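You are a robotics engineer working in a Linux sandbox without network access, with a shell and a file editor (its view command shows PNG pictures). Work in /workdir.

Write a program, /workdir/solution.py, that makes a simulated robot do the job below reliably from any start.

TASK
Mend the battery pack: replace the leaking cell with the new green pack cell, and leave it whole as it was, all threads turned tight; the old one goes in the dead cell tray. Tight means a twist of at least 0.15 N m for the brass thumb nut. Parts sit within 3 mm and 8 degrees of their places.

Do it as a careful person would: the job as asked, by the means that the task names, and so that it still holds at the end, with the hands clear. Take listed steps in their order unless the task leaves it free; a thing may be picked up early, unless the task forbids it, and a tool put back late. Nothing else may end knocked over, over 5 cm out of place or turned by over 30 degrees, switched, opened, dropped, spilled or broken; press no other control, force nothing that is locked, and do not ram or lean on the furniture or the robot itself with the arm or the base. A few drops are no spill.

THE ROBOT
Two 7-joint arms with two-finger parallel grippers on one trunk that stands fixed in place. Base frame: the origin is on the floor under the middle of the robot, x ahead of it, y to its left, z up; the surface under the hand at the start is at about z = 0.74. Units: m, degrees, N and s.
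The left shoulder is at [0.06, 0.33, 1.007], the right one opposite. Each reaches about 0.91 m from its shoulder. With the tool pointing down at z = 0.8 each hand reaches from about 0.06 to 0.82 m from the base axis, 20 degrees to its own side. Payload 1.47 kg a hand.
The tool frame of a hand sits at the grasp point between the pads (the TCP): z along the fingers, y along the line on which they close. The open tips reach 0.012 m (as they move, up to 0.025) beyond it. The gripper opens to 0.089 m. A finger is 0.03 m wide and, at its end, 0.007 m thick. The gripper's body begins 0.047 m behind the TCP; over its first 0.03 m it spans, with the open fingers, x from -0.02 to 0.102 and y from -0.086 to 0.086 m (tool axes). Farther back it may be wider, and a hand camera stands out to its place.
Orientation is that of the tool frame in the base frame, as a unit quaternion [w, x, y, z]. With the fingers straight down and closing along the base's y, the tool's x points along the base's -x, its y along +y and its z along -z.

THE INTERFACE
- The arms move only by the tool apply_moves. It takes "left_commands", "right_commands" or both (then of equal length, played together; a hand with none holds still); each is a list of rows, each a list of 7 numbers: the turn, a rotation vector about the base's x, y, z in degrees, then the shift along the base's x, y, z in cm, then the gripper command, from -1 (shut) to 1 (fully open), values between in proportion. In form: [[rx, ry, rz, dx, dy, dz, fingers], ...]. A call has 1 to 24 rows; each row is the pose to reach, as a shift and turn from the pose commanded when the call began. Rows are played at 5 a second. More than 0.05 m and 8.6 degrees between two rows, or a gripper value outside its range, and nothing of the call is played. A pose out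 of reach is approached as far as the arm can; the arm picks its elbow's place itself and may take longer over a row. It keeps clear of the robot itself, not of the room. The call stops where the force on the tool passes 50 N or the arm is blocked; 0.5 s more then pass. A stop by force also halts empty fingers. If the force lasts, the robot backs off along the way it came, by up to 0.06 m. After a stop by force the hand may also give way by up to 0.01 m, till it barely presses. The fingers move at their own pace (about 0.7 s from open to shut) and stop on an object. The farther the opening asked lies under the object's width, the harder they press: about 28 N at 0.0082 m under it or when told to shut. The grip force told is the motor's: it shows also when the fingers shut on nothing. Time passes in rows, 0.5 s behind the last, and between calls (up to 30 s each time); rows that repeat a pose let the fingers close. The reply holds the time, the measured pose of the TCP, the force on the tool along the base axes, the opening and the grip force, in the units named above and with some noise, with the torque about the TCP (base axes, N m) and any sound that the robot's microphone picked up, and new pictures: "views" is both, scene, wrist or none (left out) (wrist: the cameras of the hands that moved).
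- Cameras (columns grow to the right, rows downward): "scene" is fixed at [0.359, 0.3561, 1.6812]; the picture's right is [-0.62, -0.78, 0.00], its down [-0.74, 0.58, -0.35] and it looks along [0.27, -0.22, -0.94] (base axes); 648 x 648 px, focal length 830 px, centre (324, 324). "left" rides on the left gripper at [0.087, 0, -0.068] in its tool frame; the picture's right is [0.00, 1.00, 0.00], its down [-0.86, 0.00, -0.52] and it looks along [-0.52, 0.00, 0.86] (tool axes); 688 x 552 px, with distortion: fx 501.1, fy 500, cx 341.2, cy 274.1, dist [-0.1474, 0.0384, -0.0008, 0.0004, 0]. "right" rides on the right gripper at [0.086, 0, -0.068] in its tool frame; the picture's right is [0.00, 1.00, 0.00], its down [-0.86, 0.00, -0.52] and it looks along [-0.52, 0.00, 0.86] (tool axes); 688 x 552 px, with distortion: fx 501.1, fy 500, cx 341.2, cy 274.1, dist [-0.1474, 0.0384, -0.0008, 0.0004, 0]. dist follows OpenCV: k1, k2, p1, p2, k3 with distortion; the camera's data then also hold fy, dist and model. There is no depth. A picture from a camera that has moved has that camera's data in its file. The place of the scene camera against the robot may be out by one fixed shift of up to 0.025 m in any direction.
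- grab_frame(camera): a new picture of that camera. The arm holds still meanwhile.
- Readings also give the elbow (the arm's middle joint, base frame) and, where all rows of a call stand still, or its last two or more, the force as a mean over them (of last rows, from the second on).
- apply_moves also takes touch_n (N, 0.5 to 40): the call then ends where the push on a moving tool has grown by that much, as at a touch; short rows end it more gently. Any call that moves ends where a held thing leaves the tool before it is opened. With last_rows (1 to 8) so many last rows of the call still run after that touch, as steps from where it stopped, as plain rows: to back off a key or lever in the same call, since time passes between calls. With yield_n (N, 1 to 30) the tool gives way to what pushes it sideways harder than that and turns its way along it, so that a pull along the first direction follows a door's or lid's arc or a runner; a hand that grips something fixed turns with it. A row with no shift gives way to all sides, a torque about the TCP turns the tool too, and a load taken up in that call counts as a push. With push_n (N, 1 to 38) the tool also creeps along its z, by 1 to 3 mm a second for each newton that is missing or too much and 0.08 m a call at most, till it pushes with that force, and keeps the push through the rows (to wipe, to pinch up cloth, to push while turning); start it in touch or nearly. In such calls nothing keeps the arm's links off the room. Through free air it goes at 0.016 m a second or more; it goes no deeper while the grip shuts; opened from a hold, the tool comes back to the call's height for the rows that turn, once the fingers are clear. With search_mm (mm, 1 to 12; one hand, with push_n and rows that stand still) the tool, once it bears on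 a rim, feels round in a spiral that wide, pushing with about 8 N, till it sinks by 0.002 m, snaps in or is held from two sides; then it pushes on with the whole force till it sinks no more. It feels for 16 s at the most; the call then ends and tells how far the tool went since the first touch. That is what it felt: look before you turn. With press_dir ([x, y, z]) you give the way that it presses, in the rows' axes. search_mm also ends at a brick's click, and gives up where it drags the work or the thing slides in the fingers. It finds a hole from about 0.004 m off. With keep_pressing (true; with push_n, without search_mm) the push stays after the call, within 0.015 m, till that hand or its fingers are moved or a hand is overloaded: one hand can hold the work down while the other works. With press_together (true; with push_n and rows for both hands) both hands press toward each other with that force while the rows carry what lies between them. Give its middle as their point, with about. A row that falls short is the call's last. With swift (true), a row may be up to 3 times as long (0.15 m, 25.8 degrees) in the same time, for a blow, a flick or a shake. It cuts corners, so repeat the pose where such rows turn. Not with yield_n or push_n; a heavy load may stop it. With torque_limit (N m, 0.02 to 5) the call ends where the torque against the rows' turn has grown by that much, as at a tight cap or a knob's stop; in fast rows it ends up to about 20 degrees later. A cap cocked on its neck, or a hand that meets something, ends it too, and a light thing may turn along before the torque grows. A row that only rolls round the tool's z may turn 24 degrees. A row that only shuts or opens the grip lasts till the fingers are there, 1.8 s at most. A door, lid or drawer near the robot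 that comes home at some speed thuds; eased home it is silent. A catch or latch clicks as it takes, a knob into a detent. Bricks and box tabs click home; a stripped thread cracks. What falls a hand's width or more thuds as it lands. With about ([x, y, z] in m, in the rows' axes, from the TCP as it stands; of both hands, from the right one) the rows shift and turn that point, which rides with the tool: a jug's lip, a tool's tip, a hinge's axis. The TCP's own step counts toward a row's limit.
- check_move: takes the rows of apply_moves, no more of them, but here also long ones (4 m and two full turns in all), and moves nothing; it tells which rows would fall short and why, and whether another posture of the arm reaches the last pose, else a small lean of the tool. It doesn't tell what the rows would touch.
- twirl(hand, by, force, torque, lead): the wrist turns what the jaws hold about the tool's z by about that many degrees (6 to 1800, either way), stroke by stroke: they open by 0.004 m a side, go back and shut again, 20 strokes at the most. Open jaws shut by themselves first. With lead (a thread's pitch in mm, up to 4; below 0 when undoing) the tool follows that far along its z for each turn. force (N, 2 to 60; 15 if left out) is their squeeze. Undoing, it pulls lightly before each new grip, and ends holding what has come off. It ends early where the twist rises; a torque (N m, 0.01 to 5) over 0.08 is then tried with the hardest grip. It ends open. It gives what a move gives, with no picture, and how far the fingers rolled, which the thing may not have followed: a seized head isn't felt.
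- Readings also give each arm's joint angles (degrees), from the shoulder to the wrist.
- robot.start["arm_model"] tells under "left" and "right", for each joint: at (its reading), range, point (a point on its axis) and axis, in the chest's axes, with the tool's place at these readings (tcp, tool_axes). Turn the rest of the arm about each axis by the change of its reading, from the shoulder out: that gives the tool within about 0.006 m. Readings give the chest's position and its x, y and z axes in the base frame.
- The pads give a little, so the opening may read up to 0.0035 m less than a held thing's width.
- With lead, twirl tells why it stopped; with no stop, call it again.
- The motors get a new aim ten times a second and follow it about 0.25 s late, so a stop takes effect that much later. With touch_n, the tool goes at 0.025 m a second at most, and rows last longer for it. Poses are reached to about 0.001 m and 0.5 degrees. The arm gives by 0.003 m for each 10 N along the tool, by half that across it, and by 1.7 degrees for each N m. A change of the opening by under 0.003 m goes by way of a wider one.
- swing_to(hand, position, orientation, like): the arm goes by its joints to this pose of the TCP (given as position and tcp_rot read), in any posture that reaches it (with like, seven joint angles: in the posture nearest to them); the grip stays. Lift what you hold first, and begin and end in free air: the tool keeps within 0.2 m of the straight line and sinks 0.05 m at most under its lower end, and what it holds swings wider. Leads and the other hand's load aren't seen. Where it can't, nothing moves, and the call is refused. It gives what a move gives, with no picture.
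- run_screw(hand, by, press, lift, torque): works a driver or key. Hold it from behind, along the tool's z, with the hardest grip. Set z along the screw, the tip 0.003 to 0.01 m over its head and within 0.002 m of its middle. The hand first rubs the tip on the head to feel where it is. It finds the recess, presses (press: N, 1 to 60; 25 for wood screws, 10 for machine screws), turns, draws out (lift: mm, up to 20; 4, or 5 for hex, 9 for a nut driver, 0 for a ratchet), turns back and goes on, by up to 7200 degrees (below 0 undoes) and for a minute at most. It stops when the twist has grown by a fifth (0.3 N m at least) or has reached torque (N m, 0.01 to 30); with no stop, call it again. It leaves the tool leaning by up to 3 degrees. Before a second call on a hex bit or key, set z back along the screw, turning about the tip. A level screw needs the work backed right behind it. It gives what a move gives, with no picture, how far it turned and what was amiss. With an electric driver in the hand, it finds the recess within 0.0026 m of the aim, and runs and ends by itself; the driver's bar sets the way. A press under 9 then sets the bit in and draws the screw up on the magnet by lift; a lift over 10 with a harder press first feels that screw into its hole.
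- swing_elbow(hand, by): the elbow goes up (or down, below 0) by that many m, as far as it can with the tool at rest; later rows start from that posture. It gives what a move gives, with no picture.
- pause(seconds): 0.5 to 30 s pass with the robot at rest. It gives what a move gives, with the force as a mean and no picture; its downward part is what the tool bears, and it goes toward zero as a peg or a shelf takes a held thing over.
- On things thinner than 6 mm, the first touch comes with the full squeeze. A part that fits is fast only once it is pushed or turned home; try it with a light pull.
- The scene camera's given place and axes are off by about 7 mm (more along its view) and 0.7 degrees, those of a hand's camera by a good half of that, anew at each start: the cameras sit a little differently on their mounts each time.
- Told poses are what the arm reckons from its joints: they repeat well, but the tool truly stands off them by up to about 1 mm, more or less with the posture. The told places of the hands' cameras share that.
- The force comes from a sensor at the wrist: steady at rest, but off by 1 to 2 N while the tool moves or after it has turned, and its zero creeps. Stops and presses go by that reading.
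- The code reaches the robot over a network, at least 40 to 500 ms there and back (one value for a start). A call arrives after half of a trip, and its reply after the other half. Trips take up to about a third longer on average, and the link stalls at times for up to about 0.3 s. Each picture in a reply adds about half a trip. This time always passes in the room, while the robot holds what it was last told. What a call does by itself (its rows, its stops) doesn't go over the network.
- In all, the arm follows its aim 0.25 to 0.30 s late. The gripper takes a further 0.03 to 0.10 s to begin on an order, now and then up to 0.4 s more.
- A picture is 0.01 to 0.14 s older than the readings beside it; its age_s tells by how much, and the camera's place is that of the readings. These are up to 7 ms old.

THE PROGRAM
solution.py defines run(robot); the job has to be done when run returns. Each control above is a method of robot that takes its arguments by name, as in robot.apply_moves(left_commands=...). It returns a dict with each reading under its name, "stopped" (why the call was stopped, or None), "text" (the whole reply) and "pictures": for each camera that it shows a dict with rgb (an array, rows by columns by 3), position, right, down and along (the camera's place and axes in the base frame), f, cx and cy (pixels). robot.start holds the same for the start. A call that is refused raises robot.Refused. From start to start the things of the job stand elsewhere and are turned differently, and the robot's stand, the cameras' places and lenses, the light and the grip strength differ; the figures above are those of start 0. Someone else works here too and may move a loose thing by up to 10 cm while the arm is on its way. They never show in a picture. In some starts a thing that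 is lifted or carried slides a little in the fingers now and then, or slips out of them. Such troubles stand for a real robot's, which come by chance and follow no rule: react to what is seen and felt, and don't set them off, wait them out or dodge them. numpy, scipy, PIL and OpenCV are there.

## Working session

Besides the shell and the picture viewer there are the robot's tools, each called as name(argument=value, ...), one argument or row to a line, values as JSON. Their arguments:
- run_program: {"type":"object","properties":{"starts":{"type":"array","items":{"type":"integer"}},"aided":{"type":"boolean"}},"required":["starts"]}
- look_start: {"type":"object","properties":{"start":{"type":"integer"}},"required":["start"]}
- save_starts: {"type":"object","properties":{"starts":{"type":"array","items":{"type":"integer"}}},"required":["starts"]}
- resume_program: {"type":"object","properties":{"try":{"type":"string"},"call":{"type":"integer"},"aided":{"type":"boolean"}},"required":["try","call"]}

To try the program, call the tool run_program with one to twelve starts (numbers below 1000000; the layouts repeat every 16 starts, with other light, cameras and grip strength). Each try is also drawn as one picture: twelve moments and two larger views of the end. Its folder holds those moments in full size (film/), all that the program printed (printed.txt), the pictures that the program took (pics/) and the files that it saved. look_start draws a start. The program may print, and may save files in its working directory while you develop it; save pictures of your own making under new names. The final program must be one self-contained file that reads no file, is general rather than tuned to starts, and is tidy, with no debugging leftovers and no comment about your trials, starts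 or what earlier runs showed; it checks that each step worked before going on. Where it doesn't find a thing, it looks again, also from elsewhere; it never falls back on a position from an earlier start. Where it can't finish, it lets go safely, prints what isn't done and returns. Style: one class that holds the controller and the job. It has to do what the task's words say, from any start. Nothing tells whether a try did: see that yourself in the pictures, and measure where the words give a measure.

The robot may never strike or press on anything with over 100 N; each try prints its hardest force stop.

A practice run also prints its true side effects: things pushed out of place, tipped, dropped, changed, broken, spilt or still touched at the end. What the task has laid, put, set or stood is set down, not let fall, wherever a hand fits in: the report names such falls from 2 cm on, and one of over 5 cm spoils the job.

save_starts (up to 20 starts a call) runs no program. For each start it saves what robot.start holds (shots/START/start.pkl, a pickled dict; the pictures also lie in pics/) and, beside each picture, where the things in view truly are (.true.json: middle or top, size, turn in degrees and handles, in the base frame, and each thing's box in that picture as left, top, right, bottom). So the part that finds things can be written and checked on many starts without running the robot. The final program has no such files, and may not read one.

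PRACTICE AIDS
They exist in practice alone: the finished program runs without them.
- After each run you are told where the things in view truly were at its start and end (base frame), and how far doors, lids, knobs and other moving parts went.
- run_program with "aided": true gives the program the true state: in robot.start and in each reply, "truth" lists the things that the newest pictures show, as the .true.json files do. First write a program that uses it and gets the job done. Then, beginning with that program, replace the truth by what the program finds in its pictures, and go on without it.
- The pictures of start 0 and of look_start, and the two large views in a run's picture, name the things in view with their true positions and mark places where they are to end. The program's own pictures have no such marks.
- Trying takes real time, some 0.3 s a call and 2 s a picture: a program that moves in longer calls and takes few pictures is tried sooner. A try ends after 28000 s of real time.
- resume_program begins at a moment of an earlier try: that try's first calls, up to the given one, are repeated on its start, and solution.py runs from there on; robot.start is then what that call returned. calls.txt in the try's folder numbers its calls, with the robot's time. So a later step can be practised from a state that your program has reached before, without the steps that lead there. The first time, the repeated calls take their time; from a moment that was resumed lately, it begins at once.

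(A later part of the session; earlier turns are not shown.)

```bash
cd /workdir && wc -l src/*.py && cat src/a_head.py
```

```text
  226 src/a_head.py
  157 src/b_move.py
  293 src/c_see.py
   76 src/d_map.py
  189 src/e_plan.py
  513 src/f_job.py
    2 src/z_run.py
 1456 total
"""Mends the battery pack: takes it apart, changes the leaking cell and builds it up again.

The left hand does the work and its camera does the seeing; the right hand holds the pack
down while clipped parts are pulled out. Things are found by colour and measured by laying
the outlines of their shapes on the edges in a picture.

Lengths are in metres, angles in degrees, poses are 4 x 4 matrices. A thing's origin is the
middle of its underside. A hand's pose sits at the TCP, with z from the fingertips to the
wrist, y along the line on which the fingers close and the camera towards -x.
"""
from functools import partial
from itertools import product
from types import SimpleNamespace

import cv2
import numpy as np
from numpy.linalg import inv, norm
from scipy.spatial import cKDTree
from scipy.spatial.transform import Rotation


def frame(x=0.0, y=0.0, z=0.0, yaw=0.0, pitch=0.0, roll=0.0):
    pose = np.eye(4)
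    pose[:3, :3] = Rotation.from_euler('ZYX', [yaw, pitch, roll], degrees=True).as_matrix()
    pose[:3, 3] = x, y, z
    return pose


def figures(pose, least_yaw=-180):
    """The six arguments of frame that give the pose."""
    yaw, pitch, roll = Rotation.from_matrix(pose[:3, :3]).as_euler('ZYX', degrees=True)
    return np.array([*pose[:3, 3], (yaw - least_yaw) % 360 + least_yaw, pitch, roll])


def pitch_of(pose):
    """How far a pose's z axis leans toward x, up to a little over half a turn backward."""
    return (np.degrees(np.arctan2(pose[0, 2], pose[2, 2])) + 200) % 360 - 200


def raised(pose, rise):
    return frame(z=rise) @ pose


def placed(pose, points):
    return points @ pose[:3, :3].T + pose[:3, 3]


def apart(first, second):
    return norm(first[:3, 3] - second[:3, 3])


def box(half_x, half_y, low, high, x=0.0, y=0.0):
    return np.array(list(product((x - half_x, x + half_x), (y - half_y, y + half_y), (low, high))))


def post(radius, low, high, x=0.0, y=0.0):
    turn = np.linspace(0, 2 * np.pi, 24, endpoint=False)
    return np.array([[x + radius * np.cos(a), y + radius * np.sin(a), z]
                     for a in turn for z in (low, high)])


def rod(radius, start, end, y=0.0, low=0.0):
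    return post(radius, start, end, y, low + radius)[:, [2, 0, 1]]


def rounded(half_x, half_y, low, high, radius):
    corners = product((radius - half_x, half_x - radius), (radius - half_y, half_y - radius))
    return np.vstack([post(radius, low, high, x, y) for x, y in corners])


def lattice(solids):
    """Points that fill the bounding boxes of the solids, closer together in small ones."""
    points = []
    for solid in solids:
        low, high = solid.min(0), solid.max(0)
        counts = np.clip(np.ceil((high - low) / 0.012) + 1, 2, (7, 7, 3)).astype(int)
        points += product(*map(np.linspace, low, high, counts))
    return np.array(points)


# The robot.
FULL_OPENING = 0.0888
FINGERTIP = 0.0247
TOOL_TO_HAND = np.diag([-1.0, 1.0, -1.0])
LEAST_YAW = {'left': -345, 'right': -305}
WORKING_YAWS = np.arange(-300, -29, 15)
LEAN_RANGE = (-20, 55)
LEFT_POSTURE = [85, 25, -65, 93, 18, 58, 12]
SHOULDERS = {'left': np.array([0.06, 0.33, 1.007]), 'right': np.array([0.06, -0.33, 1.007])}
WRIST_HEIGHT, WRIST_OFFSET, ARM_LENGTH = 0.2467, 0.076, 0.632
RIGHT_REST = frame(0.42, -0.36, 1.06, -100)
LOOKOUTS = [frame(0.62, 0.08, 1.07, -180, 22), frame(0.74, 0.22, 1.07, -180, 27),
            frame(0.62, 0.33, 1.07, -180, 25), frame(0.53, 0.35, 1.06, -90, 35),
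            frame(0.53, 0.14, 1.07, -90, 20), frame(0.43, 0.12, 1.06, -45, 15),
            frame(0.42, 0.33, 1.06, -25, 15)]

# The map of the table: its corner, cell size, cell counts and the step between its levels.
MAP_CORNER, MAP_CELL, MAP_SHAPE = np.array([0.1, -0.3]), 0.002, (450, 525)
LEVEL_STEP, LEVELS = 0.005, 64
INSTRUMENT_HEIGHT, LEAFLET_HEIGHT, LEAFLET_SLOPE = 0.13, 0.27, 2.75

# For each colour: the mix of red, green and blue that shows its edges, its range of hues
# and its least saturation.
COLOURS = {
    'dark': ((-0.33, -0.33, -0.33), None, None),
    'light': ((0.33, 0.33, 0.33), None, None),
    'steel': ((1, 0, 0), None, None),
    'red': ((1, -0.5, -0.5), (-20, 12), 0.45),
    'orange': ((1, 0, -1), (13, 33), 0.5),
    'brown': ((1, 0, -1), (13, 60), 0.15),
    'brass': ((1, 0, -0.7), (30, 66), 0.2),
    'green': ((-0.5, 1, -0.5), (95, 160), 0.25),
    'teal': ((-1, 0.5, 0.5), (165, 200), 0.3),
    'blue': ((-1, 0, 1), (205, 250), 0.25),
}

# How far a fit may shift and turn a thing: along it, across it, up, yaw, pitch and roll.
STANDING = (0.005, 0.005, 0, 3, 0, 0)
LYING = (0.005, 0.005, 0.0005, 3, 1, 0)
FALLEN = (0.005, 0.005, 0.005, 8, 8, 8)
IN_HAND = (0.004, 0.0003, 0.002, 0.3, 3, 0.3)
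ON_MOUNT = (0.004, 0.004, 0.004, 0.5, 0.5, 0.5)

# The things. A shape is a list of convex solids, each with the colour of its outline or
# None. grip is the TCP's height over the underside, entry the height over its place at
# which a part can first touch the pack, force what it takes to push it home, and rests are
# the pitches near which it can end up after a fall.
STUD, SLOTS, CELL_RADIUS = 0.064, (-0.0332, 0.0, 0.0332), 0.0092
PACK_FLOOR, PACK_TOP, TRAY_FLOOR = 0.006, 0.082, 0.004
THREAD_PITCH, THREAD_LENGTH, TIGHT = 0.0008, 0.005, 0.22
BASE = dict(slack=STANDING, shape=[
    (box(0.077, 0.064, 0, 0.016), 'dark'),
    (box(0.074, 0.061, 0, 0), None),
    *[(box(0.002, 0.005, 0, 0.027, x, y), None) for x, y in product((-0.035, 0.035), SLOTS)],
    *[(box(0.008, 0.007, 0, 0.036, x, y), None)
      for x, y in product((-0.0192, 0.0192), (-0.052, 0.052))],
    (box(0.0045, 0.0137, 0.0411, 0.0411, 0.0443), 'light'),
    (box(0.0045, 0.0096, 0.0411, 0.0411, -0.0443), 'light'),
    *[(post(0.005, 0, 0.059, x), None) for x in (-STUD, STUD)],
    *[(post(0.0025, 0.062, 0.072, x), 'steel') for x in (-STUD, STUD)]])
STUDS = dict(slack=(0.002, 0.002, 0, 0, 0, 0), shape=[
    (post(0.0025, 0.0625, 0.0721, x), 'steel') for x in (-STUD, STUD)])
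TRAY = dict(slack=STANDING, shape=[
    (rounded(0.06, 0.0425, 0, 0.025, 0.012), 'red'),
    (rounded(0.055, 0.0375, 0, TRAY_FLOOR, 0.008), None)])
NUT = dict(slack=STANDING, clipped=False, shape=[
    (post(0.0116, 0.004, 0.0151), 'brass'),
    *[(post(0.0116, face, face), 'brass') for face in (0.0039, 0.0152)],
    (post(0.006, 0.0001, 0.004), None),
    (post(0.0025, 0, 0), 'dark')],
    width=0.0236, opening=0.036, grip=0.028, entry=0.011, force=2.5, rests=(0, 35, 90, 180))
COVER = dict(slack=STANDING, clipped=False, shape=[
    (box(0.077, 0.064, 0, 0.046), 'teal'),
    (box(0.077, 0.064, 0.04605, 0.04605), 'teal'),
    *[(post(0.0035, 0.0461, 0.0461, x), 'red') for x in (-STUD, STUD)],
    (box(0.0452, 0.0151, 0.0461, 0.0461, 0, -0.0381), 'light'),
    (rounded(0.0238, 0.0078, 0.046, 0.065, 0.003), 'dark')],
    width=0.016, opening=0.036, grip=0.0735, entry=0.016, force=5, rests=(0,))
BOARD = dict(slack=LYING, clipped=True, shape=[
    (box(0.0491, 0.022, 0.0064, 0.008), 'blue'),
    (box(0.005, 0.0121, 0.0116, 0.0116, 0.0404), 'light'),
    (box(0.0142, 0.0112, 0.0207, 0.0207), 'light')],
    width=0.022, opening=0.034, grip=0.035, entry=0.006, force=16, rests=(0,))
BAR = dict(slack=LYING, clipped=True, shape=[(box(0.0566, 0.005, 0, 0.01), 'orange')],
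           width=0.01, opening=0.017, grip=0.0286, entry=0.006, force=12, rests=(0,))
CELL = dict(slack=LYING, clipped=True, shape=[
    (rod(CELL_RADIUS, -0.0323, 0.0226), 'green'),
    (rod(CELL_RADIUS + 0.0001, 0.0226, 0.0315), 'red')],
    width=0.0184, opening=0.0225, grip=0.0313, entry=0.016, force=15, rests=(0, 40))
LEAKING_CELL = dict(CELL, shape=[(CELL['shape'][0][0], 'brown'), CELL['shape'][1]])


def hand_solids(opening):
    """Boxes around a hand: the layers of its two fingers, its body, wrist and camera."""
    layers = [(0, 0.01, 0.007, 0.015), (0.01, 0.035, 0.013, 0.015), (0.035, 0.048, 0.022, 0.018),
              (0.048, 0.072, 0.034, 0.02), (0.072, 0.115, 0.043, 0.02)]
    solids = [box(half_x, thick / 2, low, high, 0, side * (opening + thick) / 2)
              for (low, high, thick, half_x), side in product(layers, (-1, 1))]
    solids += [box(0.02, 0.035, 0.072, 0.115), box(0.038, 0.05, 0.115, 0.2),
               box(0.042, 0.045, 0.2, 0.3), box(0.0475, 0.025, 0.072, 0.14, -0.0675)]
    return [solid - (0, 0, FINGERTIP) for solid in solids]


def new_thing(name, kind, home=None):
    """place is a thing's pose in what it is on: the 'table', the 'pack' or the 'hand'."""
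    body, colour = kind['shape'][0]
    return SimpleNamespace(**{'rests': (), **kind}, name=name, body=body, colour=colour,
                           middle=(body.min(0) + body.max(0)) / 2, slender=np.ptp(body[:, 1]) < 0.02,
                           home=home, place=home, on=None if home is None else 'pack',
                           lost=False, seated=False)


def obstacle(solids, place):
    return SimpleNamespace(shape=[(solid, None) for solid in solids], place=place, on='table')


class PackMender:
    """The controller and the job. A step that goes wrong raises RuntimeError and is tried again."""

    def __init__(self, robot):
        self.robot = robot
        self.reading = dict(robot.start)
        self.opening = {'left': FULL_OPENING, 'right': FULL_OPENING}
        self.attempt = 0
        self.table = 0.74
        self.wall = SHOULDERS['left'][1] + 0.16
        self.arm = robot.start['arm_model']['left']
        self.mount = np.eye(4)
        self.white = np.ones(3)
        self.ground = np.zeros(MAP_SHAPE, bool)
        self.room = np.zeros(MAP_SHAPE, np.float32)
        self.held = None
        self.right_hand = None
        self.origin = None
        self.base = new_thing('pack', BASE)
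        self.studs = new_thing('studs', STUDS, np.eye(4))
        self.tray = new_thing('dead cell tray', TRAY)
        self.new_cell = new_thing('new cell', CELL)
        self.old_cell = new_thing('leaking cell', LEAKING_CELL)
        self.good_cells = [new_thing('cell', CELL) for _ in range(2)]
        self.bars = [new_thing('clamp bar', BAR, frame(x, 0, 0.0306, 90)) for x in (-0.0192, 0.0192)]
        self.board = new_thing('board', BOARD, frame(z=0.036))
        self.cover = new_thing('cover', COVER, frame(z=0.016))
        self.nuts = [new_thing('thumb nut', NUT, frame(x, 0, 0.062)) for x in (-STUD, STUD)]
        self.things = [self.base, self.tray, self.new_cell, self.old_cell, *self.good_cells,
                       *self.bars, self.board, self.cover, *self.nuts]
```

```bash
cd /workdir && cat src/b_move.py
```

```text
    # Moving

    def call(self, control, **arguments):
        reply = getattr(self.robot, control)(**arguments)
        self.reading.update(reply)
        return reply

    def hand(self, side='left'):
        w, x, y, z = self.reading[f'{side}_tcp_rot']
        pose = frame(*self.reading[f'{side}_position'])
        pose[:3, :3] = Rotation.from_quat([x, y, z, w]).as_matrix() @ TOOL_TO_HAND
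        return pose

    def yaw(self, pose):
        return figures(pose, LEAST_YAW['left'])[3]

    def rows(self, steps, side='left'):
        """Command rows from steps of a turn and a shift."""
        fingers = self.opening[side] / FULL_OPENING * 2 - 1
        return [[*map(float, turn), *(100 * float(v) for v in shift), fingers]
                for turn, shift in steps]

    def steps_to(self, poses, side='left'):
        start, turn, steps = self.hand(side), np.zeros(3), []
        for pose in poses:
            short = Rotation.from_matrix(pose[:3, :3] @ start[:3, :3].T).as_rotvec(degrees=True)
            long = short * (1 - 360 / max(norm(short), 1e-6))
            turn = short if norm(short - turn) <= norm(long - turn) else long
            steps.append((turn, pose[:3, 3] - start[:3, 3]))
        return steps

    def between(self, start, goal, step=0.03, side='left'):
        """Poses from start to goal that turn the wrist the way its joint allows."""
        first, last = figures(start, LEAST_YAW[side]), figures(goal, LEAST_YAW[side])
        count = max(norm((last - first)[:3]) / step, norm((last - first)[3:]) / 7, 1)
        return [frame(*row) for row in np.linspace(first, last, int(np.ceil(count)) + 1)[1:]]

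    def play(self, steps, side='left', **options):
        """Plays the steps; tells whether a touch that was asked for ended them."""
        reply = self.call('apply_moves', **{f'{side}_commands': self.rows(steps, side)}, **options)
        if self.held and self.reading['left_grip_width'] < self.held.width - 0.005:
            thing = self.held
            self.leave(thing, None)
            thing.lost = True
            raise RuntimeError(f'the {thing.name} slipped out of the fingers')
        if reply['stopped'] and 'asked' not in reply['stopped']:
            raise RuntimeError(reply['stopped'])
        return bool(reply['stopped'])

    def linkage(self, angles):
        """The places and axes of the left arm's joints at these angles."""
        pose, places, axes = frame(*self.reading['chest position']), [], []
        for point, axis, turn in zip(self.arm['point'], self.arm['axis'], angles - self.arm['at']):
            pose = pose @ frame(*point)
            places.append(pose[:3, 3].copy())
            axes.append(pose[:3, :3] @ axis)
            pose[:3, :3] = Rotation.from_rotvec(turn * axes[-1], degrees=True).as_matrix() @ pose[:3, :3]
            pose = pose @ inv(frame(*point))
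        return np.array(places), np.array(axes)

    def elbows(self, poses):
        """How far the left elbow will be swung inward at each pose, and the radius of its swing.

        The arm gets from pose to pose by the least turns of its joints, so the elbow wanders.
        """
        angles, swings = np.array(self.reading['left_joint angles'], float), []
        for pose, after in zip(poses, [*poses[1:], poses[-1]]):
            places, axes = self.linkage(angles)
            line = (places[5] - places[0]) / norm(places[5] - places[0])
            inward = np.cross(line, (0, 0, 1))
            side, up = np.array([inward, np.cross(inward, line)]) @ (places[3] - places[0])
            swings.append((np.degrees(np.arctan2(side, up)), np.hypot(side, up)))
            turn = Rotation.from_matrix(after[:3, :3] @ pose[:3, :3].T).as_rotvec()
            effects = np.hstack([np.cross(axes, pose[:3, 3] - places), axes])
            angles += np.degrees(np.r_[(after - pose)[:3, 3], turn] @ np.linalg.pinv(effects, 0.003))
        return np.transpose(swings)

    def tuck(self, path):
        """Swings the left elbow in so far that the arm stays off the wall on a path.

        Gives as much of the path as that swing serves for.
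        """
        for _ in range(3):
            poses = np.array([self.hand(), *path])
            swings, radii = self.elbows(poses)
            wrists = poses[:, 1, 3] + WRIST_HEIGHT * poses[:, 1, 2]
            spare = swings - np.interp(self.wall - wrists, (0.11, 0.19), (48, 14))
            count = max(np.sum(np.maximum.accumulate(spare) - np.minimum.accumulate(spare) < 36), 2)
            path, least = path[:count - 1], spare[:count].min()
            if swings[0] < 0 or 0 < least < 20:
                break
            now, wanted = np.radians([swings[0], min(swings[0] + 8 - least, 75)])
            self.call('swing_elbow', hand='left', by=float(radii[0] * (np.cos(wanted) - np.cos(now))))
        return path

    def eased(self, pose):
        """The pose, leaning toward the shoulder if the left arm is too short for it otherwise."""
        axis = np.cross((0, 0, 1), SHOULDERS['left'] - pose[:3, 3])
        leans = Rotation.from_rotvec(np.outer(range(35), axis / norm(axis)), degrees=True)
        poses = np.tile(pose, (len(leans), 1, 1))
        poses[:, :3, :3] = leans.as_matrix() @ pose[:3, :3]
        return poses[np.argmax(np.minimum(self.reach(poses), -0.003))]

    def move(self, goal, side='left', step=0.03, **options):
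        """Goes straight to goal; tells whether a touch that was asked for ended the move."""
        goal = self.eased(goal) if side == 'left' else goal
        for _ in range(8):
            path = self.between(self.hand(side), goal, step, side)[:24]
            if side == 'left' and norm(goal - self.hand()) > 0.1:
                path = self.tuck(path)
            if self.play(self.steps_to(path + [path[-1]] * (len(path) < 24), side), side, **options):
                return True
            miss = figures(inv(goal) @ self.hand(side))
            if norm(miss[:3]) < 0.004 and norm(miss[3:]) < 3:
                return False
        raise RuntimeError(f'the {side} hand fell short of its goal')

    def can_reach(self, **goals):
        """Whether the left and the right hand can get to these goals together."""
        commands = {}
        for side, goal in goals.items():
            first, last = (figures(pose, LEAST_YAW[side]) for pose in (self.hand(side), goal))
            path = [frame(*row) for row in np.linspace(first, last, 5)[1:]]
            commands[f'{side}_commands'] = self.rows(self.steps_to(path, side), side)
        return 'every row is in reach' in self.call('check_move', **commands)['text']

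    def settle(self, goal):
        for _ in range(3):
            miss = figures(inv(goal) @ self.hand())
            if norm(miss[:3]) < 0.0008 and norm(miss[3:]) < 0.6:
                break
            self.move(goal)

    def creep(self, goal, side='left'):
        """Goes slowly to goal; tells whether something stayed in the way."""
        return all(self.move(goal, side, step=0.005, touch_n=2.5) for _ in range(2))

    def feel(self, rise, force, side='left'):
        """Goes straight up or down until the force has grown so much; tells whether it did."""
        count = int(np.clip(np.ceil(abs(rise) / 0.0012), 1, 24))
        steps = [((0, 0, 0), (0, 0, rise * k / count)) for k in range(1, count + 1)]
        return self.play(steps, side, touch_n=force)

    def roll(self, angle, rise=0.0, pace=22.5):
        """Turns the upright left hand on the spot, anticlockwise from above."""
        count = int(np.ceil(max(abs(angle) / pace, 1)))
        self.play([((0, 0, angle * k / count), (0, 0, rise * k / count)) for k in range(1, count + 1)])

    def fingers(self, opening, side='left'):
        if opening != self.opening[side]:
            self.opening[side] = opening
            self.play([((0, 0, 0), (0, 0, 0))] * 2, side)

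    def load(self):
        """The weight that the left hand bears."""
        return -self.call('pause', seconds=0.5)['left_mean force'][2]
```

```bash
cd /workdir && cat src/e_plan.py
```

```text
    # Planning

    def field(self, things):
        """For each level over the map, how far it is to the things or to anything else there."""
        heights = np.maximum(self.room, self.relief(things))
        levels = [self.distances(heights > 0)]
        for level in range(1, LEVELS):
            levels.append(np.minimum(self.distances(heights > level * LEVEL_STEP),
                                     levels[-1] + 0.8 * LEVEL_STEP))
        return np.array(levels)

    def clearance(self, field, poses, points):
        """How far the points stay clear at each pose; below zero the more of them run in."""
        results = [np.zeros(0)]
        for chunk in np.array_split(np.reshape(poses, (-1, 4, 4)), len(poses) // 400 + 1):
            world = chunk[:, None, :3, 3] + points @ chunk[:, :3, :3].transpose(0, 2, 1)
            level = np.clip((world[..., 2] - self.table) // LEVEL_STEP, 0, len(field) - 1)
            gaps = field[(level.astype(int), *self.cell_of(world))]
            results.append(gaps.min(1) - 0.2 * (gaps == 0).mean(1))
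        return np.concatenate(results)

    def reach(self, poses, side='left'):
        """How much farther the arm could stretch at each pose."""
        axis = poses[:, :3, 2]
        gap = SHOULDERS[side] - poses[:, :3, 3] - WRIST_HEIGHT * axis
        across = norm(np.cross(gap, axis), axis=1) - WRIST_OFFSET
        return ARM_LENGTH - np.hypot(across, (gap * axis).sum(1))

    def merit(self, field, poses, points, enough=0.015):
        """Rates poses of the left hand by their clearance, reach, lean and the wrist's ease."""
        poses = np.array(poses)
        yaw = np.degrees(np.arctan2(poses[:, 1, 0], poses[:, 0, 0]))
        yaw = (yaw - LEAST_YAW['left']) % 360 + LEAST_YAW['left']
        strain = abs(yaw - np.clip(yaw, WORKING_YAWS[0], WORKING_YAWS[-1]))
        wrist = self.wall - 0.095 - poses[:, 1, 3] - WRIST_HEIGHT * poses[:, 1, 2]
        spare = np.min([self.clearance(field, poses, points), self.reach(poses), wrist], 0)
        # The wrist copes best with a steep lean when it lies to the right of the fingers.
        lean = norm(poses[:, :2, 2], axis=1)
        awkward = np.maximum(lean - 0.45, 0) * (lean + poses[:, 1, 2])
        return np.minimum(spare, enough) - 4e-4 * strain - 0.01 * lean - 0.1 * awkward

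    def body(self, opening, load=None):
        """Points of the hand, and of a thing with the given pose in it."""
        points = [lattice(hand_solids(opening))]
        if load:
            thing, place = load
            points.append(placed(place, lattice([solid for solid, _ in thing.shape])))
        return np.vstack(points)

    def choose(self, poses, merits):
        """The best pose that the left hand can get to, passing over those of earlier attempts."""
        order = np.argsort(-merits)[:12]
        good = np.sum(merits[order] >= min(merits.max() - 0.004, 0.004))
        for index in np.roll(order, -(self.attempt // 2 % good)):
            if self.can_reach(left=poses[index]):
                return poses[index]
        return poses[order[0]]

    def travel(self, goal):
        """Takes the left hand up, over and down to goal by a short way that is clear."""
        start = self.hand()
        if norm((goal - start)[:2, 3]) < 0.006 and norm((goal - start)[:3, :3]) < 0.1:
            self.move(goal)
            return
        field = self.field(self.others([self.held]))
        points = self.body(self.reading['left_grip_width'], self.held and (self.held, self.held.place))
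        routes = []
        for height in (0.07, 0.1, 0.13, 0.16, 0.2, 0.26, 0.33):
            first, last = (raised(pose, max(self.table + height - pose[2, 3], 0))
                           for pose in (start, goal))
            middle = (first + last)[:3, 3] / 2
            for spot in (None, first[:3, 3], last[:3, 3], middle, (0.48, 0.22, middle[2])):
                turning = [] if spot is None else [frame(*spot, *figures(pose)[3:])
                                                   for pose in (first, last)]
                stops = [first, *turning, last]
                path = np.array([pose for leg in zip(stops, stops[1:])
                                 for pose in self.between(*leg, step=0.02)])
                spare = min(self.clearance(field, path, points).min(), self.reach(path).min() + 0.01)
                cost = 2e-5 * len(path) + 0.003 * height
                routes.append((min(spare, 0.02) - cost, stops))
        for stop in max(routes, key=lambda route: route[0])[1] + [goal]:
            if norm(stop - self.hand()) > 0.015:
                self.move(stop, step=0.014 if self.held else 0.03)

    def viewpoint(self, place, height, yaws=WORKING_YAWS):
        """A clear pose of the left hand, that high over the table, with the place in view."""
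        poses = [frame(*place[:2, 3], self.table + height, yaw, lean) @ frame(0.05 - 0.35 * height)
                 for yaw in yaws for lean in (0, 20)]
        turns = np.array([abs(self.yaw(pose) - self.yaw(self.hand())) for pose in poses])
        merits = self.merit(self.field(self.others([self.held])), poses, self.body(0.04), 0.03)
        return poses[np.argmax(merits - 1e-5 * turns)]

    def grasps(self, thing):
        """The poses in which the hand can take a thing, and a price for each."""
        pose = self.pose(thing)
        if thing.colour == 'brass' and pose[2, 2] < 0.95:
            return self.tipping_grasps(thing)
        yaws = range(0, 360, 30) if thing.colour == 'brass' else (0, 180)
        leans = (0, -10, 10, -20, 20) if thing.on == 'table' and thing.slender else (0,)
        fallen = thing.on == 'table' and thing.slender and not self.upright(thing)
        shifts = np.ptp(thing.body[:, 0]) * np.array((0, -0.15, 0.15, -0.3, 0.3) if fallen else (0,))
        ways = np.array(list(product(shifts, yaws, leans)))
        return pose @ np.array([frame(shift, 0, thing.grip - FINGERTIP, yaw, lean) @ frame(z=FINGERTIP)
                                for shift, yaw, lean in ways]), 0.05 * abs(ways[:, 0])

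    def tipping_grasps(self, nut):
        """Leaning grasps on a toppled nut, priced by the tilt that is left when it is set down."""
        pose = self.pose(nut)
        centre, low = placed(pose, nut.middle), self.table + self.lowest(nut, pose)
        heading = np.degrees(np.arctan2(pose[1, 2], pose[0, 2]))
        poses = []
        for turn, lean in product(range(0, 360, 30 if pose[2, 2] < -0.95 else 180), (-20, 0, 50)):
            tip = frame(*centre, heading + turn, lean) @ frame(-0.003 - 1e-4 * lean)
            height = max(low + 0.0015 + 0.015 * abs(tip[2, 0]), centre[2] - 0.004)
            poses.append(tip @ frame(z=FINGERTIP + (height - tip[2, 3]) / tip[2, 2]))
        pitches = np.array([pitch_of(inv(hand) @ pose) for hand in poses])
        return np.array(poses), 4e-4 * abs(pitches + np.clip(-pitches, *LEAN_RANGE))

    def grasp(self, thing, fitting=False):
        """The hand's pose on a thing, in the thing's axes; with fitting, good for its place too."""
        (poses, prices), points = self.grasps(thing), self.body(thing.opening)
        ignored = self.group(self.base if thing.on == 'pack' else thing)
        merits = self.merit(self.field(self.others(ignored)), poses, points) - prices
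        if fitting:
            around = self.field(self.others([thing, *self.group(self.base)]))
            merits += self.merit(around, self.base.place @ thing.home @ inv(self.pose(thing)) @ poses, points)
        turns = np.array([abs(self.yaw(pose) - self.yaw(self.hand())) for pose in poses])
        return inv(self.pose(thing)) @ self.choose(poses, merits - 2e-6 * turns)

    def stances(self):
        """Poses of the right hand with its fingertips in a corner of the open pack, best first."""
        corners = [(x * sign_x, y * sign_y, PACK_FLOOR) for x, y, sign_x, sign_y
                   in product((0.05, 0.056), (0.031, 0.038), (-1, 1), (-1, 1))]
        poses = np.array([
            frame(*tip, azimuth + 180 - 90 * side, 0, lean * side) @ frame(z=FINGERTIP)
            for tip, azimuth, lean, side in product(
                placed(self.base.place, np.array(corners)), range(-180, -74, 15), (35, 42, 50), (1, -1))])
        lids = [thing for thing in (self.cover, *self.nuts) if thing.on == 'pack']
        field, points = self.field(self.others([*lids, self.right_hand])), self.body(0)
        high = points[points[:, 2] > 0.02]
        tips = self.clearance(field, poses, points)
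        rest = np.minimum(*(self.clearance(field, poses @ frame(z=back), high) for back in (0, 0.07)))
        left = cKDTree(np.vstack([
            placed(self.base.place @ part.home @ frame(z=part.grip), lattice(hand_solids(part.opening)[:-1]))
            for part in (self.board, *self.bars)]))
        merits = (2 * np.minimum(tips, 0.004) + np.minimum(rest, 0.012)
                  + np.minimum(self.reach(poses, 'right'), 0.02) - 0.006 * poses[:, 1, 2])
        best = np.argsort(-merits)[:200]
        gaps = np.array([left.query(placed(poses[index], high[::3]))[0].min() for index in best])
        return poses[best[np.argsort(-merits[best] - 0.3 * np.minimum(gaps, 0.04))]]

    def parking(self, thing):
        """Poses of the hand that set the thing down on free table, and their merits."""
        things = self.others([thing]) + [obstacle([box(0.055, 0.04, 0, 0.04)], self.pose(self.new_cell))]
        if self.old_cell.on in (None, 'pack') and not self.right_hand:
            things.append(obstacle(hand_solids(0), self.stances()[0]))
        if self.cover.on == 'pack' and thing is not self.cover and self.new_cell.on != 'pack':
            poses, merits = self.parking(self.cover)
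            things.append(obstacle([box(0.085, 0.072, 0, 0.07)], poses[np.argmax(merits)]))
        in_hand = thing.place if thing is self.held else frame(z=-thing.grip)
        lean = frame(pitch=np.clip(-pitch_of(in_hand), *LEAN_RANGE))
        low = self.table + self.lowest(thing, lean @ in_hand)
        hand = frame(*-placed(lean @ in_hand, thing.middle)[:2], -low) @ lean
        footprint = lattice([thing.body * (1, 1, 0)])
        free = self.distances(~self.ground | (self.relief(things) > 0))
        places = MAP_CORNER + MAP_CELL * (5 * np.argwhere(free[::5, ::5] > footprint[:, 1].max()) + 0.5)
        places = places[(places[:, 0] > 0.3) & (places[:, 1] > self.base.place[1, 3] - 0.2)]
        spots = np.repeat([frame(z=self.table, yaw=yaw) for yaw in range(0, 360, 15)], len(places), 0)
        spots[:, :2, 3] = np.tile(places, (24, 1))
        offset = spots[:, :2, 3] - self.base.place[:2, 3]
        bother = 0.03 * norm(offset, axis=1) + 0.03 * np.maximum(-offset[:, 1], 0)
        margins = np.minimum(self.clearance(free[None], spots, footprint), 0.02) - bother
        best = np.argsort(-margins)[:1500]
        poses = spots[best] @ hand
        merits = self.merit(self.field(things), poses, self.body(thing.opening + 0.01), 0.02)
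        turns = abs(np.array([self.yaw(pose) for pose in poses]) - self.yaw(self.hand()))
        return poses, merits + margins[best] - 5e-6 * turns

    def sweep(self, nut):
        """The widest range of yaws through which the hand can turn on a nut."""
        centre = (self.base.place @ nut.home @ frame(z=nut.grip))[:3, 3]
        merits = self.merit(self.field(self.others([nut, *self.group(self.base)])),
                            [frame(*centre, yaw) for yaw in WORKING_YAWS], self.body(nut.opening))
        clear = merits >= min(0.008, np.median(merits))
        runs = np.split(WORKING_YAWS[clear], np.flatnonzero(np.diff(np.flatnonzero(clear)) > 1) + 1)
        widest = max(runs, key=len)
        if len(widest) < 4:
            raise RuntimeError('there is no room to turn the thumb nut')
        return float(widest[0]), float(widest[-1])
```

```bash
cd /workdir && cat src/f_job.py | head -330
```

```text
    # Keeping track

    def look(self, thing, view=None):
        """Measures a loose thing anew; tells how far from its last place it now is."""
        before, view = thing.place, view or self.snap()
        fit = self.fit(self.group(thing), [view], thing.slack)
        if fit.support > 0.3:
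            thing.place = fit.pose
        elif thing.rests or not self.note(thing, self.find(thing, [view])):
            thing.lost = True
            raise RuntimeError(f'the {thing.name} is not where it was')
        return apart(before, thing.place)

    def examine(self, thing, place):
        """Looks for a thing about a place from up to three sides; tells whether it is there."""
        sides, views = np.array_split(WORKING_YAWS, 3), []
        for yaws in sorted(sides, key=lambda yaws: abs(yaws.mean() - self.yaw(self.hand()))):
            self.travel(self.viewpoint(place, 0.2, yaws[2:5]))
            views.append(self.snap())
            if not thing.rests and self.note(thing, self.find(thing, views[-1:])):
                return True
        return bool(thing.rests) and self.note(thing, self.locate(thing, views))

    def search(self, thing):
        """Looks for a thing about its last place, then from all the lookouts."""
        self.fingers(0.06)
        if thing.rests:
            self.leave(thing, None)
        thing.lost = True
        if thing.place is not None and self.examine(thing, thing.place):
            return
        for lookout in LOOKOUTS:
            self.travel(lookout)
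            place = (self.locate if thing.rests else self.find)(thing, [self.snap()])
            if place is not None and self.examine(thing, place):
                return
        raise RuntimeError(f'the {thing.name} is nowhere to be seen')

    def retrace(self, part):
        """Finds a lost part and tells apart whether it stands on the table or sits in its place."""
        self.search(part)
        x, y, z = (inv(self.base.place @ part.home) @ part.place)[:3, 3]
        if self.upright(part):
            part.place = frame(*part.place[:2, 3], self.table, self.yaw(part.place))
        elif np.hypot(x, y) < 0.003 and z < part.entry - 0.004 and part.place[2, 2] > 0.99:
            part.on, part.place = 'pack', raised(part.home, max(z, 0))

    def gauge(self, view):
        """Measures how the held thing sits in the fingers, in which it may have slid."""
        slides = [(0, 0), *product((0, -0.006, 0.006), (-0.004, -0.009, -0.014))]
        still, *slid = [self.fit([self.held], [view], IN_HAND, self.hand() @ frame(x, 0, z) @ self.held.place)
                        for x, z in slides]
        best = max(slid, key=lambda fit: fit.score)
        fit = best if best.score > still.score + 0.15 * abs(still.score) + 6 else still
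        if fit.support > 0.3:
            self.held.place = inv(self.hand()) @ fit.pose

    def gap(self, part):
        """How far a part is above its place in the pack."""
        return (inv(self.base.place @ part.home) @ self.pose(part))[2, 3]

    def share(self, view, solid, mask):
        """How much of a solid's picture lies in the mask."""
        inside = self.covered(view, [solid]) & ~self.covered(view, view.fingers, 7)
        return (inside & mask).sum() / max(inside.sum(), 1)

    # Handling

    def reach_for(self, thing, fitting=False):
        """Brings the open fingers round a thing, following it if it has moved."""
        loose = self.base if thing.on == 'pack' else thing
        self.fingers(thing.opening + 0.01 * (self.lowest(thing, self.pose(thing)) < 0.003))
        grasp = self.grasp(thing, fitting)
        for _ in range(5):
            self.travel(raised(self.pose(thing) @ grasp, 0.065))
            moved = self.look(loose)
            if moved < 0.015:
                self.settle(raised(self.pose(thing) @ grasp, 0.065))
                touched = self.creep(self.pose(thing) @ grasp)
                moved = self.look(loose)
                if moved < 0.003:
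                    if not touched:
                        self.settle(self.pose(thing) @ grasp)
                    elif apart(self.hand(), self.pose(thing) @ grasp) > 0.003:
                        thing.lost = loose is thing
                        raise RuntimeError(f'something is in the way of the {thing.name}')
                    return
                self.move(raised(self.hand(), 0.065))
            if moved > 0.015:
                grasp = self.grasp(thing, fitting)
        raise RuntimeError(f'the {thing.name} keeps moving')

    def grip(self, thing):
        self.fingers(0)
        if abs(self.reading['left_grip_width'] - thing.width) > 0.004:
            self.fingers(thing.opening)
            thing.lost = True
            raise RuntimeError(f'the fingers missed the {thing.name}')

    def take(self, thing):
        """Notes that the gripped thing now goes with the hand, square between the fingers."""
        place = inv(self.hand()) @ self.pose(thing)
        thing.place = frame(place[0, 3], 0, place[2, 3], 0, pitch_of(place)) @ frame(yaw=180 * (place[1, 1] < 0))
        thing.on, self.held = 'hand', thing

    def release(self, on):
        thing = self.held
        self.leave(thing, on)
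        self.fingers(thing.opening)

    def pick_up(self, part, fitting=False):
        """Takes a part from the table or out of the pack and lifts it clear."""
        if part.on == 'pack' and part.clipped:
            self.hold_down(part)
        if part.on == 'pack' and part.colour == 'brass':
            self.unscrew(part)
        else:
            self.reach_for(part, fitting)
            self.grip(part)
        start, load = self.hand(), self.load()
        height = 0.03 if self.lowest(part, self.pose(part)) < 0.003 else PACK_TOP + 0.012
        self.take(part)
        if self.feel(0.02, 20) or self.load() - load > 2.5:
            self.creep(start)
            self.release('pack')
            raise RuntimeError(f'the {part.name} does not come off')
        self.move(raised(self.hand(), max(height - self.lowest(part, self.pose(part)), 0)), step=0.012)

    def set_down(self, goal):
        """Lowers the held thing until it rests, with the hand near goal, and lets go."""
        thing = self.held
        spot = goal @ thing.place
        self.travel(raised(goal, 0.035))
        self.gauge(self.snap())
        goal = spot @ inv(thing.place)
        self.settle(raised(goal, 0.035))
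        if self.creep(raised(goal, 0.014)):
            self.ground &= self.relief([thing]) == 0
            raise RuntimeError(f'there is no room to set the {thing.name} down')
        if not self.feel(-0.026, 2.5):
            raise RuntimeError(f'the {thing.name} found nothing to rest on')
        self.release('table')
        thing.place = spot
        self.move(raised(self.hand(), 0.04), step=0.015)

    def park(self):
        """Sets the held part down on free table, as nearly upright as the hand can lean."""
        part = self.held
        self.gauge(self.snap())
        self.set_down(self.choose(*self.parking(part)))
        part.lost = part.place[2, 2] < 0.999
        part.place = frame(*part.place[:2, 3], self.table, self.yaw(part.place))

    def hold_down(self, part):
        """Has the right hand press on the pack's floor, out of the way of the part's grasp."""
        def grasp():
            return self.pose(part) @ self.grasp(part)

        if self.right_hand and self.can_reach(left=grasp()):
            return
        self.let_up()
        self.travel(self.viewpoint(self.base.place, 0.2))
        self.look(self.base)
        for stance in self.stances()[self.attempt::4][:15]:
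            self.right_hand = obstacle(hand_solids(0), stance)
            if self.can_reach(left=grasp(), right=stance):
                break
        else:
            self.right_hand = None
            raise RuntimeError('the right hand cannot get at the pack')
        self.opening['right'] = 0
        behind = raised(stance @ frame(z=0.13), 0.03)
        for stop in (raised(behind, 0.1), behind, raised(stance @ frame(z=0.02), 0.03)):
            self.move(stop, 'right')
        if self.creep(raised(stance, 0.012), 'right') or not self.feel(-0.018, 3, 'right'):
            self.let_up()
            raise RuntimeError("the right hand missed the pack's floor")
        self.play([((0, 0, 0), (0, 0, 0))] * 6, 'right',
                  push_n=30, press_dir=[0, 0, -1], keep_pressing=True)

    def let_up(self):
        if self.right_hand:
            stance = self.right_hand.place
            behind = raised(stance @ frame(z=0.13), 0.04)
            self.play([((0, 0, 0), (0, 0, rise)) for rise in np.arange(1, 10) * 0.005], 'right')
            for stop in (behind, raised(behind, 0.1), RIGHT_REST):
                self.move(stop, 'right')
            self.right_hand = None

    def seat(self, part):
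        """Brings the held part down on its place in the pack and pushes it home."""
        slack = THREAD_LENGTH + 0.0025 if part.colour == 'brass' else 0.003
        for nudge in ((0, 0), (0, 0), (0.0015, 0), (-0.0015, 0), (0, 0.0015), (0, -0.0015)):
            home = frame(*nudge) @ part.home

            def goal(rise):
                return raised(self.base.place @ home @ inv(part.place), rise)

            high, low = PACK_TOP + 0.012 - home[2, 3], part.entry + 0.003
            self.travel(goal(high))
            self.aim(part)
            self.settle(goal(high))
            if not self.creep(goal(low)):
                self.aim(part)
                self.settle(goal(low))
                self.feel(-low - 0.003 - part.force / 1500, part.force)
                if self.gap(part) < slack:
                    return
            self.move(raised(self.hand(), high - self.gap(part)), step=0.008)
        raise RuntimeError(f'the {part.name} does not go into its place')

    def aim(self, part):
        """Measures the held part and, unless that hides it, the pack."""
        view = self.snap()
        self.gauge(view)
        if part is not self.cover:
            self.look(self.base, view)
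        if part.colour == 'brass':
            # The cover has play, so it doesn't tell exactly where the studs are.
            cover, fit = self.pose(self.cover), self.fit([self.studs], [view], self.studs.slack, reaches=(8, 4, 3))
            if fit.support > 0.4:
                self.base.place, self.cover.place = fit.pose, inv(fit.pose) @ cover

    def touch_top(self, part, force):
        """Presses on a part with the shut fingertips; gives the height of its top over the due one."""
        top = part.home @ frame(z=max(solid[:, 2].max() for solid, _ in part.shape) + FINGERTIP)
        goal = frame(*(self.base.place @ top)[:3, 3], self.yaw(self.hand()))
        self.move(raised(goal, 0.012))
        self.fingers(0)
        if not self.feel(-0.02 - force / 1500, force):
            raise RuntimeError(f'the {part.name} is not to be felt')
        height = (self.hand() - goal)[2, 3]
        self.move(raised(goal, 0.02), step=0.01)
        return height

    def confirm(self, part):
        """Feels whether a part is all the way down in its place."""
        height = self.touch_top(part, part.force)
        part.seated = -0.003 < height < 0.0012
        part.place = part.home if part.seated else raised(part.home, max(height, 0))
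        if not part.seated:
            raise RuntimeError(f'the {part.name} does not sit in its place')

    def wind_up(self, nut, first, last):
        """Brings the open fingers round a nut at the first yaw, ready to turn to the last."""
        self.reach_for(nut)
        yaw = self.yaw(self.hand())
        self.tuck([self.hand() @ frame(yaw=stop - yaw)
                   for stop in (*np.linspace(yaw, first, 20), *np.linspace(first, last, 20))])
        self.roll(first - yaw)

    def unscrew(self, nut):
        """Turns a nut off its stud and ends holding it."""
        low, high = self.sweep(nut)
        self.wind_up(nut, low, high)
        lead = (high - low) / 360 * THREAD_PITCH
        for stroke in range(int(2 * THREAD_LENGTH / lead)):
            self.grip(nut)
            rise = min(lead, THREAD_LENGTH - self.gap(nut))
            self.roll(high - low, rise, 18 if stroke else 12)
            nut.place = raised(nut.place, rise)
            if self.gap(nut) > THREAD_LENGTH - 1e-5:
                load = self.load()
                if not self.feel(0.004, 2) and self.load() - load < 1:
                    nut.place = raised(nut.place, 0.004)
                    return
                self.settle(raised(self.hand(), (self.pose(nut) - self.hand())[2, 3] + nut.grip))
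            self.fingers(nut.opening)
            self.roll(low - self.yaw(self.hand()))
        raise RuntimeError('the thumb nut does not come loose')

    def screw(self, nut):
        """Turns a nut on its stud down until it is tight."""
        low, high = self.sweep(nut)
        stroke = min(high - low, 180)
        first = (low + high + stroke) / 2
        self.wind_up(nut, first, first - stroke)
        for _ in range(int(1.6 * THREAD_LENGTH / THREAD_PITCH * 360 / stroke)):
            reply = self.call('twirl', hand='left', by=stroke, force=60, torque=TIGHT,
                              lead=THREAD_PITCH * 1000)
            self.opening['left'] = self.reading['left_grip_width']
            if 'torque asked' in (reply['stopped'] or ''):
                break
            self.roll(first - self.yaw(self.hand()))
        else:
            nut.seated = False
        self.fingers(nut.opening)
        self.move(raised(self.hand(), 0.04))
        nut.place = nut.home if nut.seated else nut.place
        self.search(self.base)
        if not nut.seated:
            raise RuntimeError('the thumb nut does not get tight')
        self.travel(raised(self.pose(nut) @ self.grasp(nut), 0.04))
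        self.confirm(nut)

    def slide(self, goal):
        """Slides the closed pack over the table by its handle."""
        self.reach_for(self.cover)
        self.grip(self.cover)
        self.move(goal @ inv(self.base.place) @ self.hand(), step=0.004)
        self.base.place = goal
        self.fingers(self.cover.opening)
        self.move(raised(self.hand(), 0.065))
        self.look(self.base)

    # The steps of the job

    def survey(self):
        """Maps the table, finds the things and learns how the camera sits on the hand."""
        self.move(RIGHT_REST, 'right')
        lookouts = [frame(0.02 * np.sin(2 * self.attempt), -0.01 * self.attempt) @ pose for pose in LOOKOUTS]
        self.move(raised(self.hand(), max(1.06 - self.hand()[2, 3], 0)))
        self.move(frame(0.42, 0.26, 1.1, self.yaw(self.hand()) - self.reading['left_joint angles'][6] / 15))
        x, y, z, w = Rotation.from_matrix(lookouts[0][:3, :3] @ TOOL_TO_HAND).as_quat()
        self.call('swing_to', hand='left', position=lookouts[0][:3, 3].tolist(),
                  orientation=[float(w), float(x), float(y), float(z)], like=LEFT_POSTURE)
        self.fingers(FULL_OPENING)
        views = []
        for lookout in lookouts:
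            self.move(lookout)
            views.append(self.snap())
        self.balance(views)
        self.base.on, self.base.place = 'table', frame(z=-1)
        self.carve(views)
        if not self.note(self.base, self.find(self.base, views, 0.4)):
            raise RuntimeError('the pack is nowhere to be seen')
        self.carve(views)
        near = []
        for yaws in np.array_split(WORKING_YAWS, 3):
            self.travel(self.viewpoint(self.base.place, 0.17, [yaws[len(yaws) // 2]]))
```

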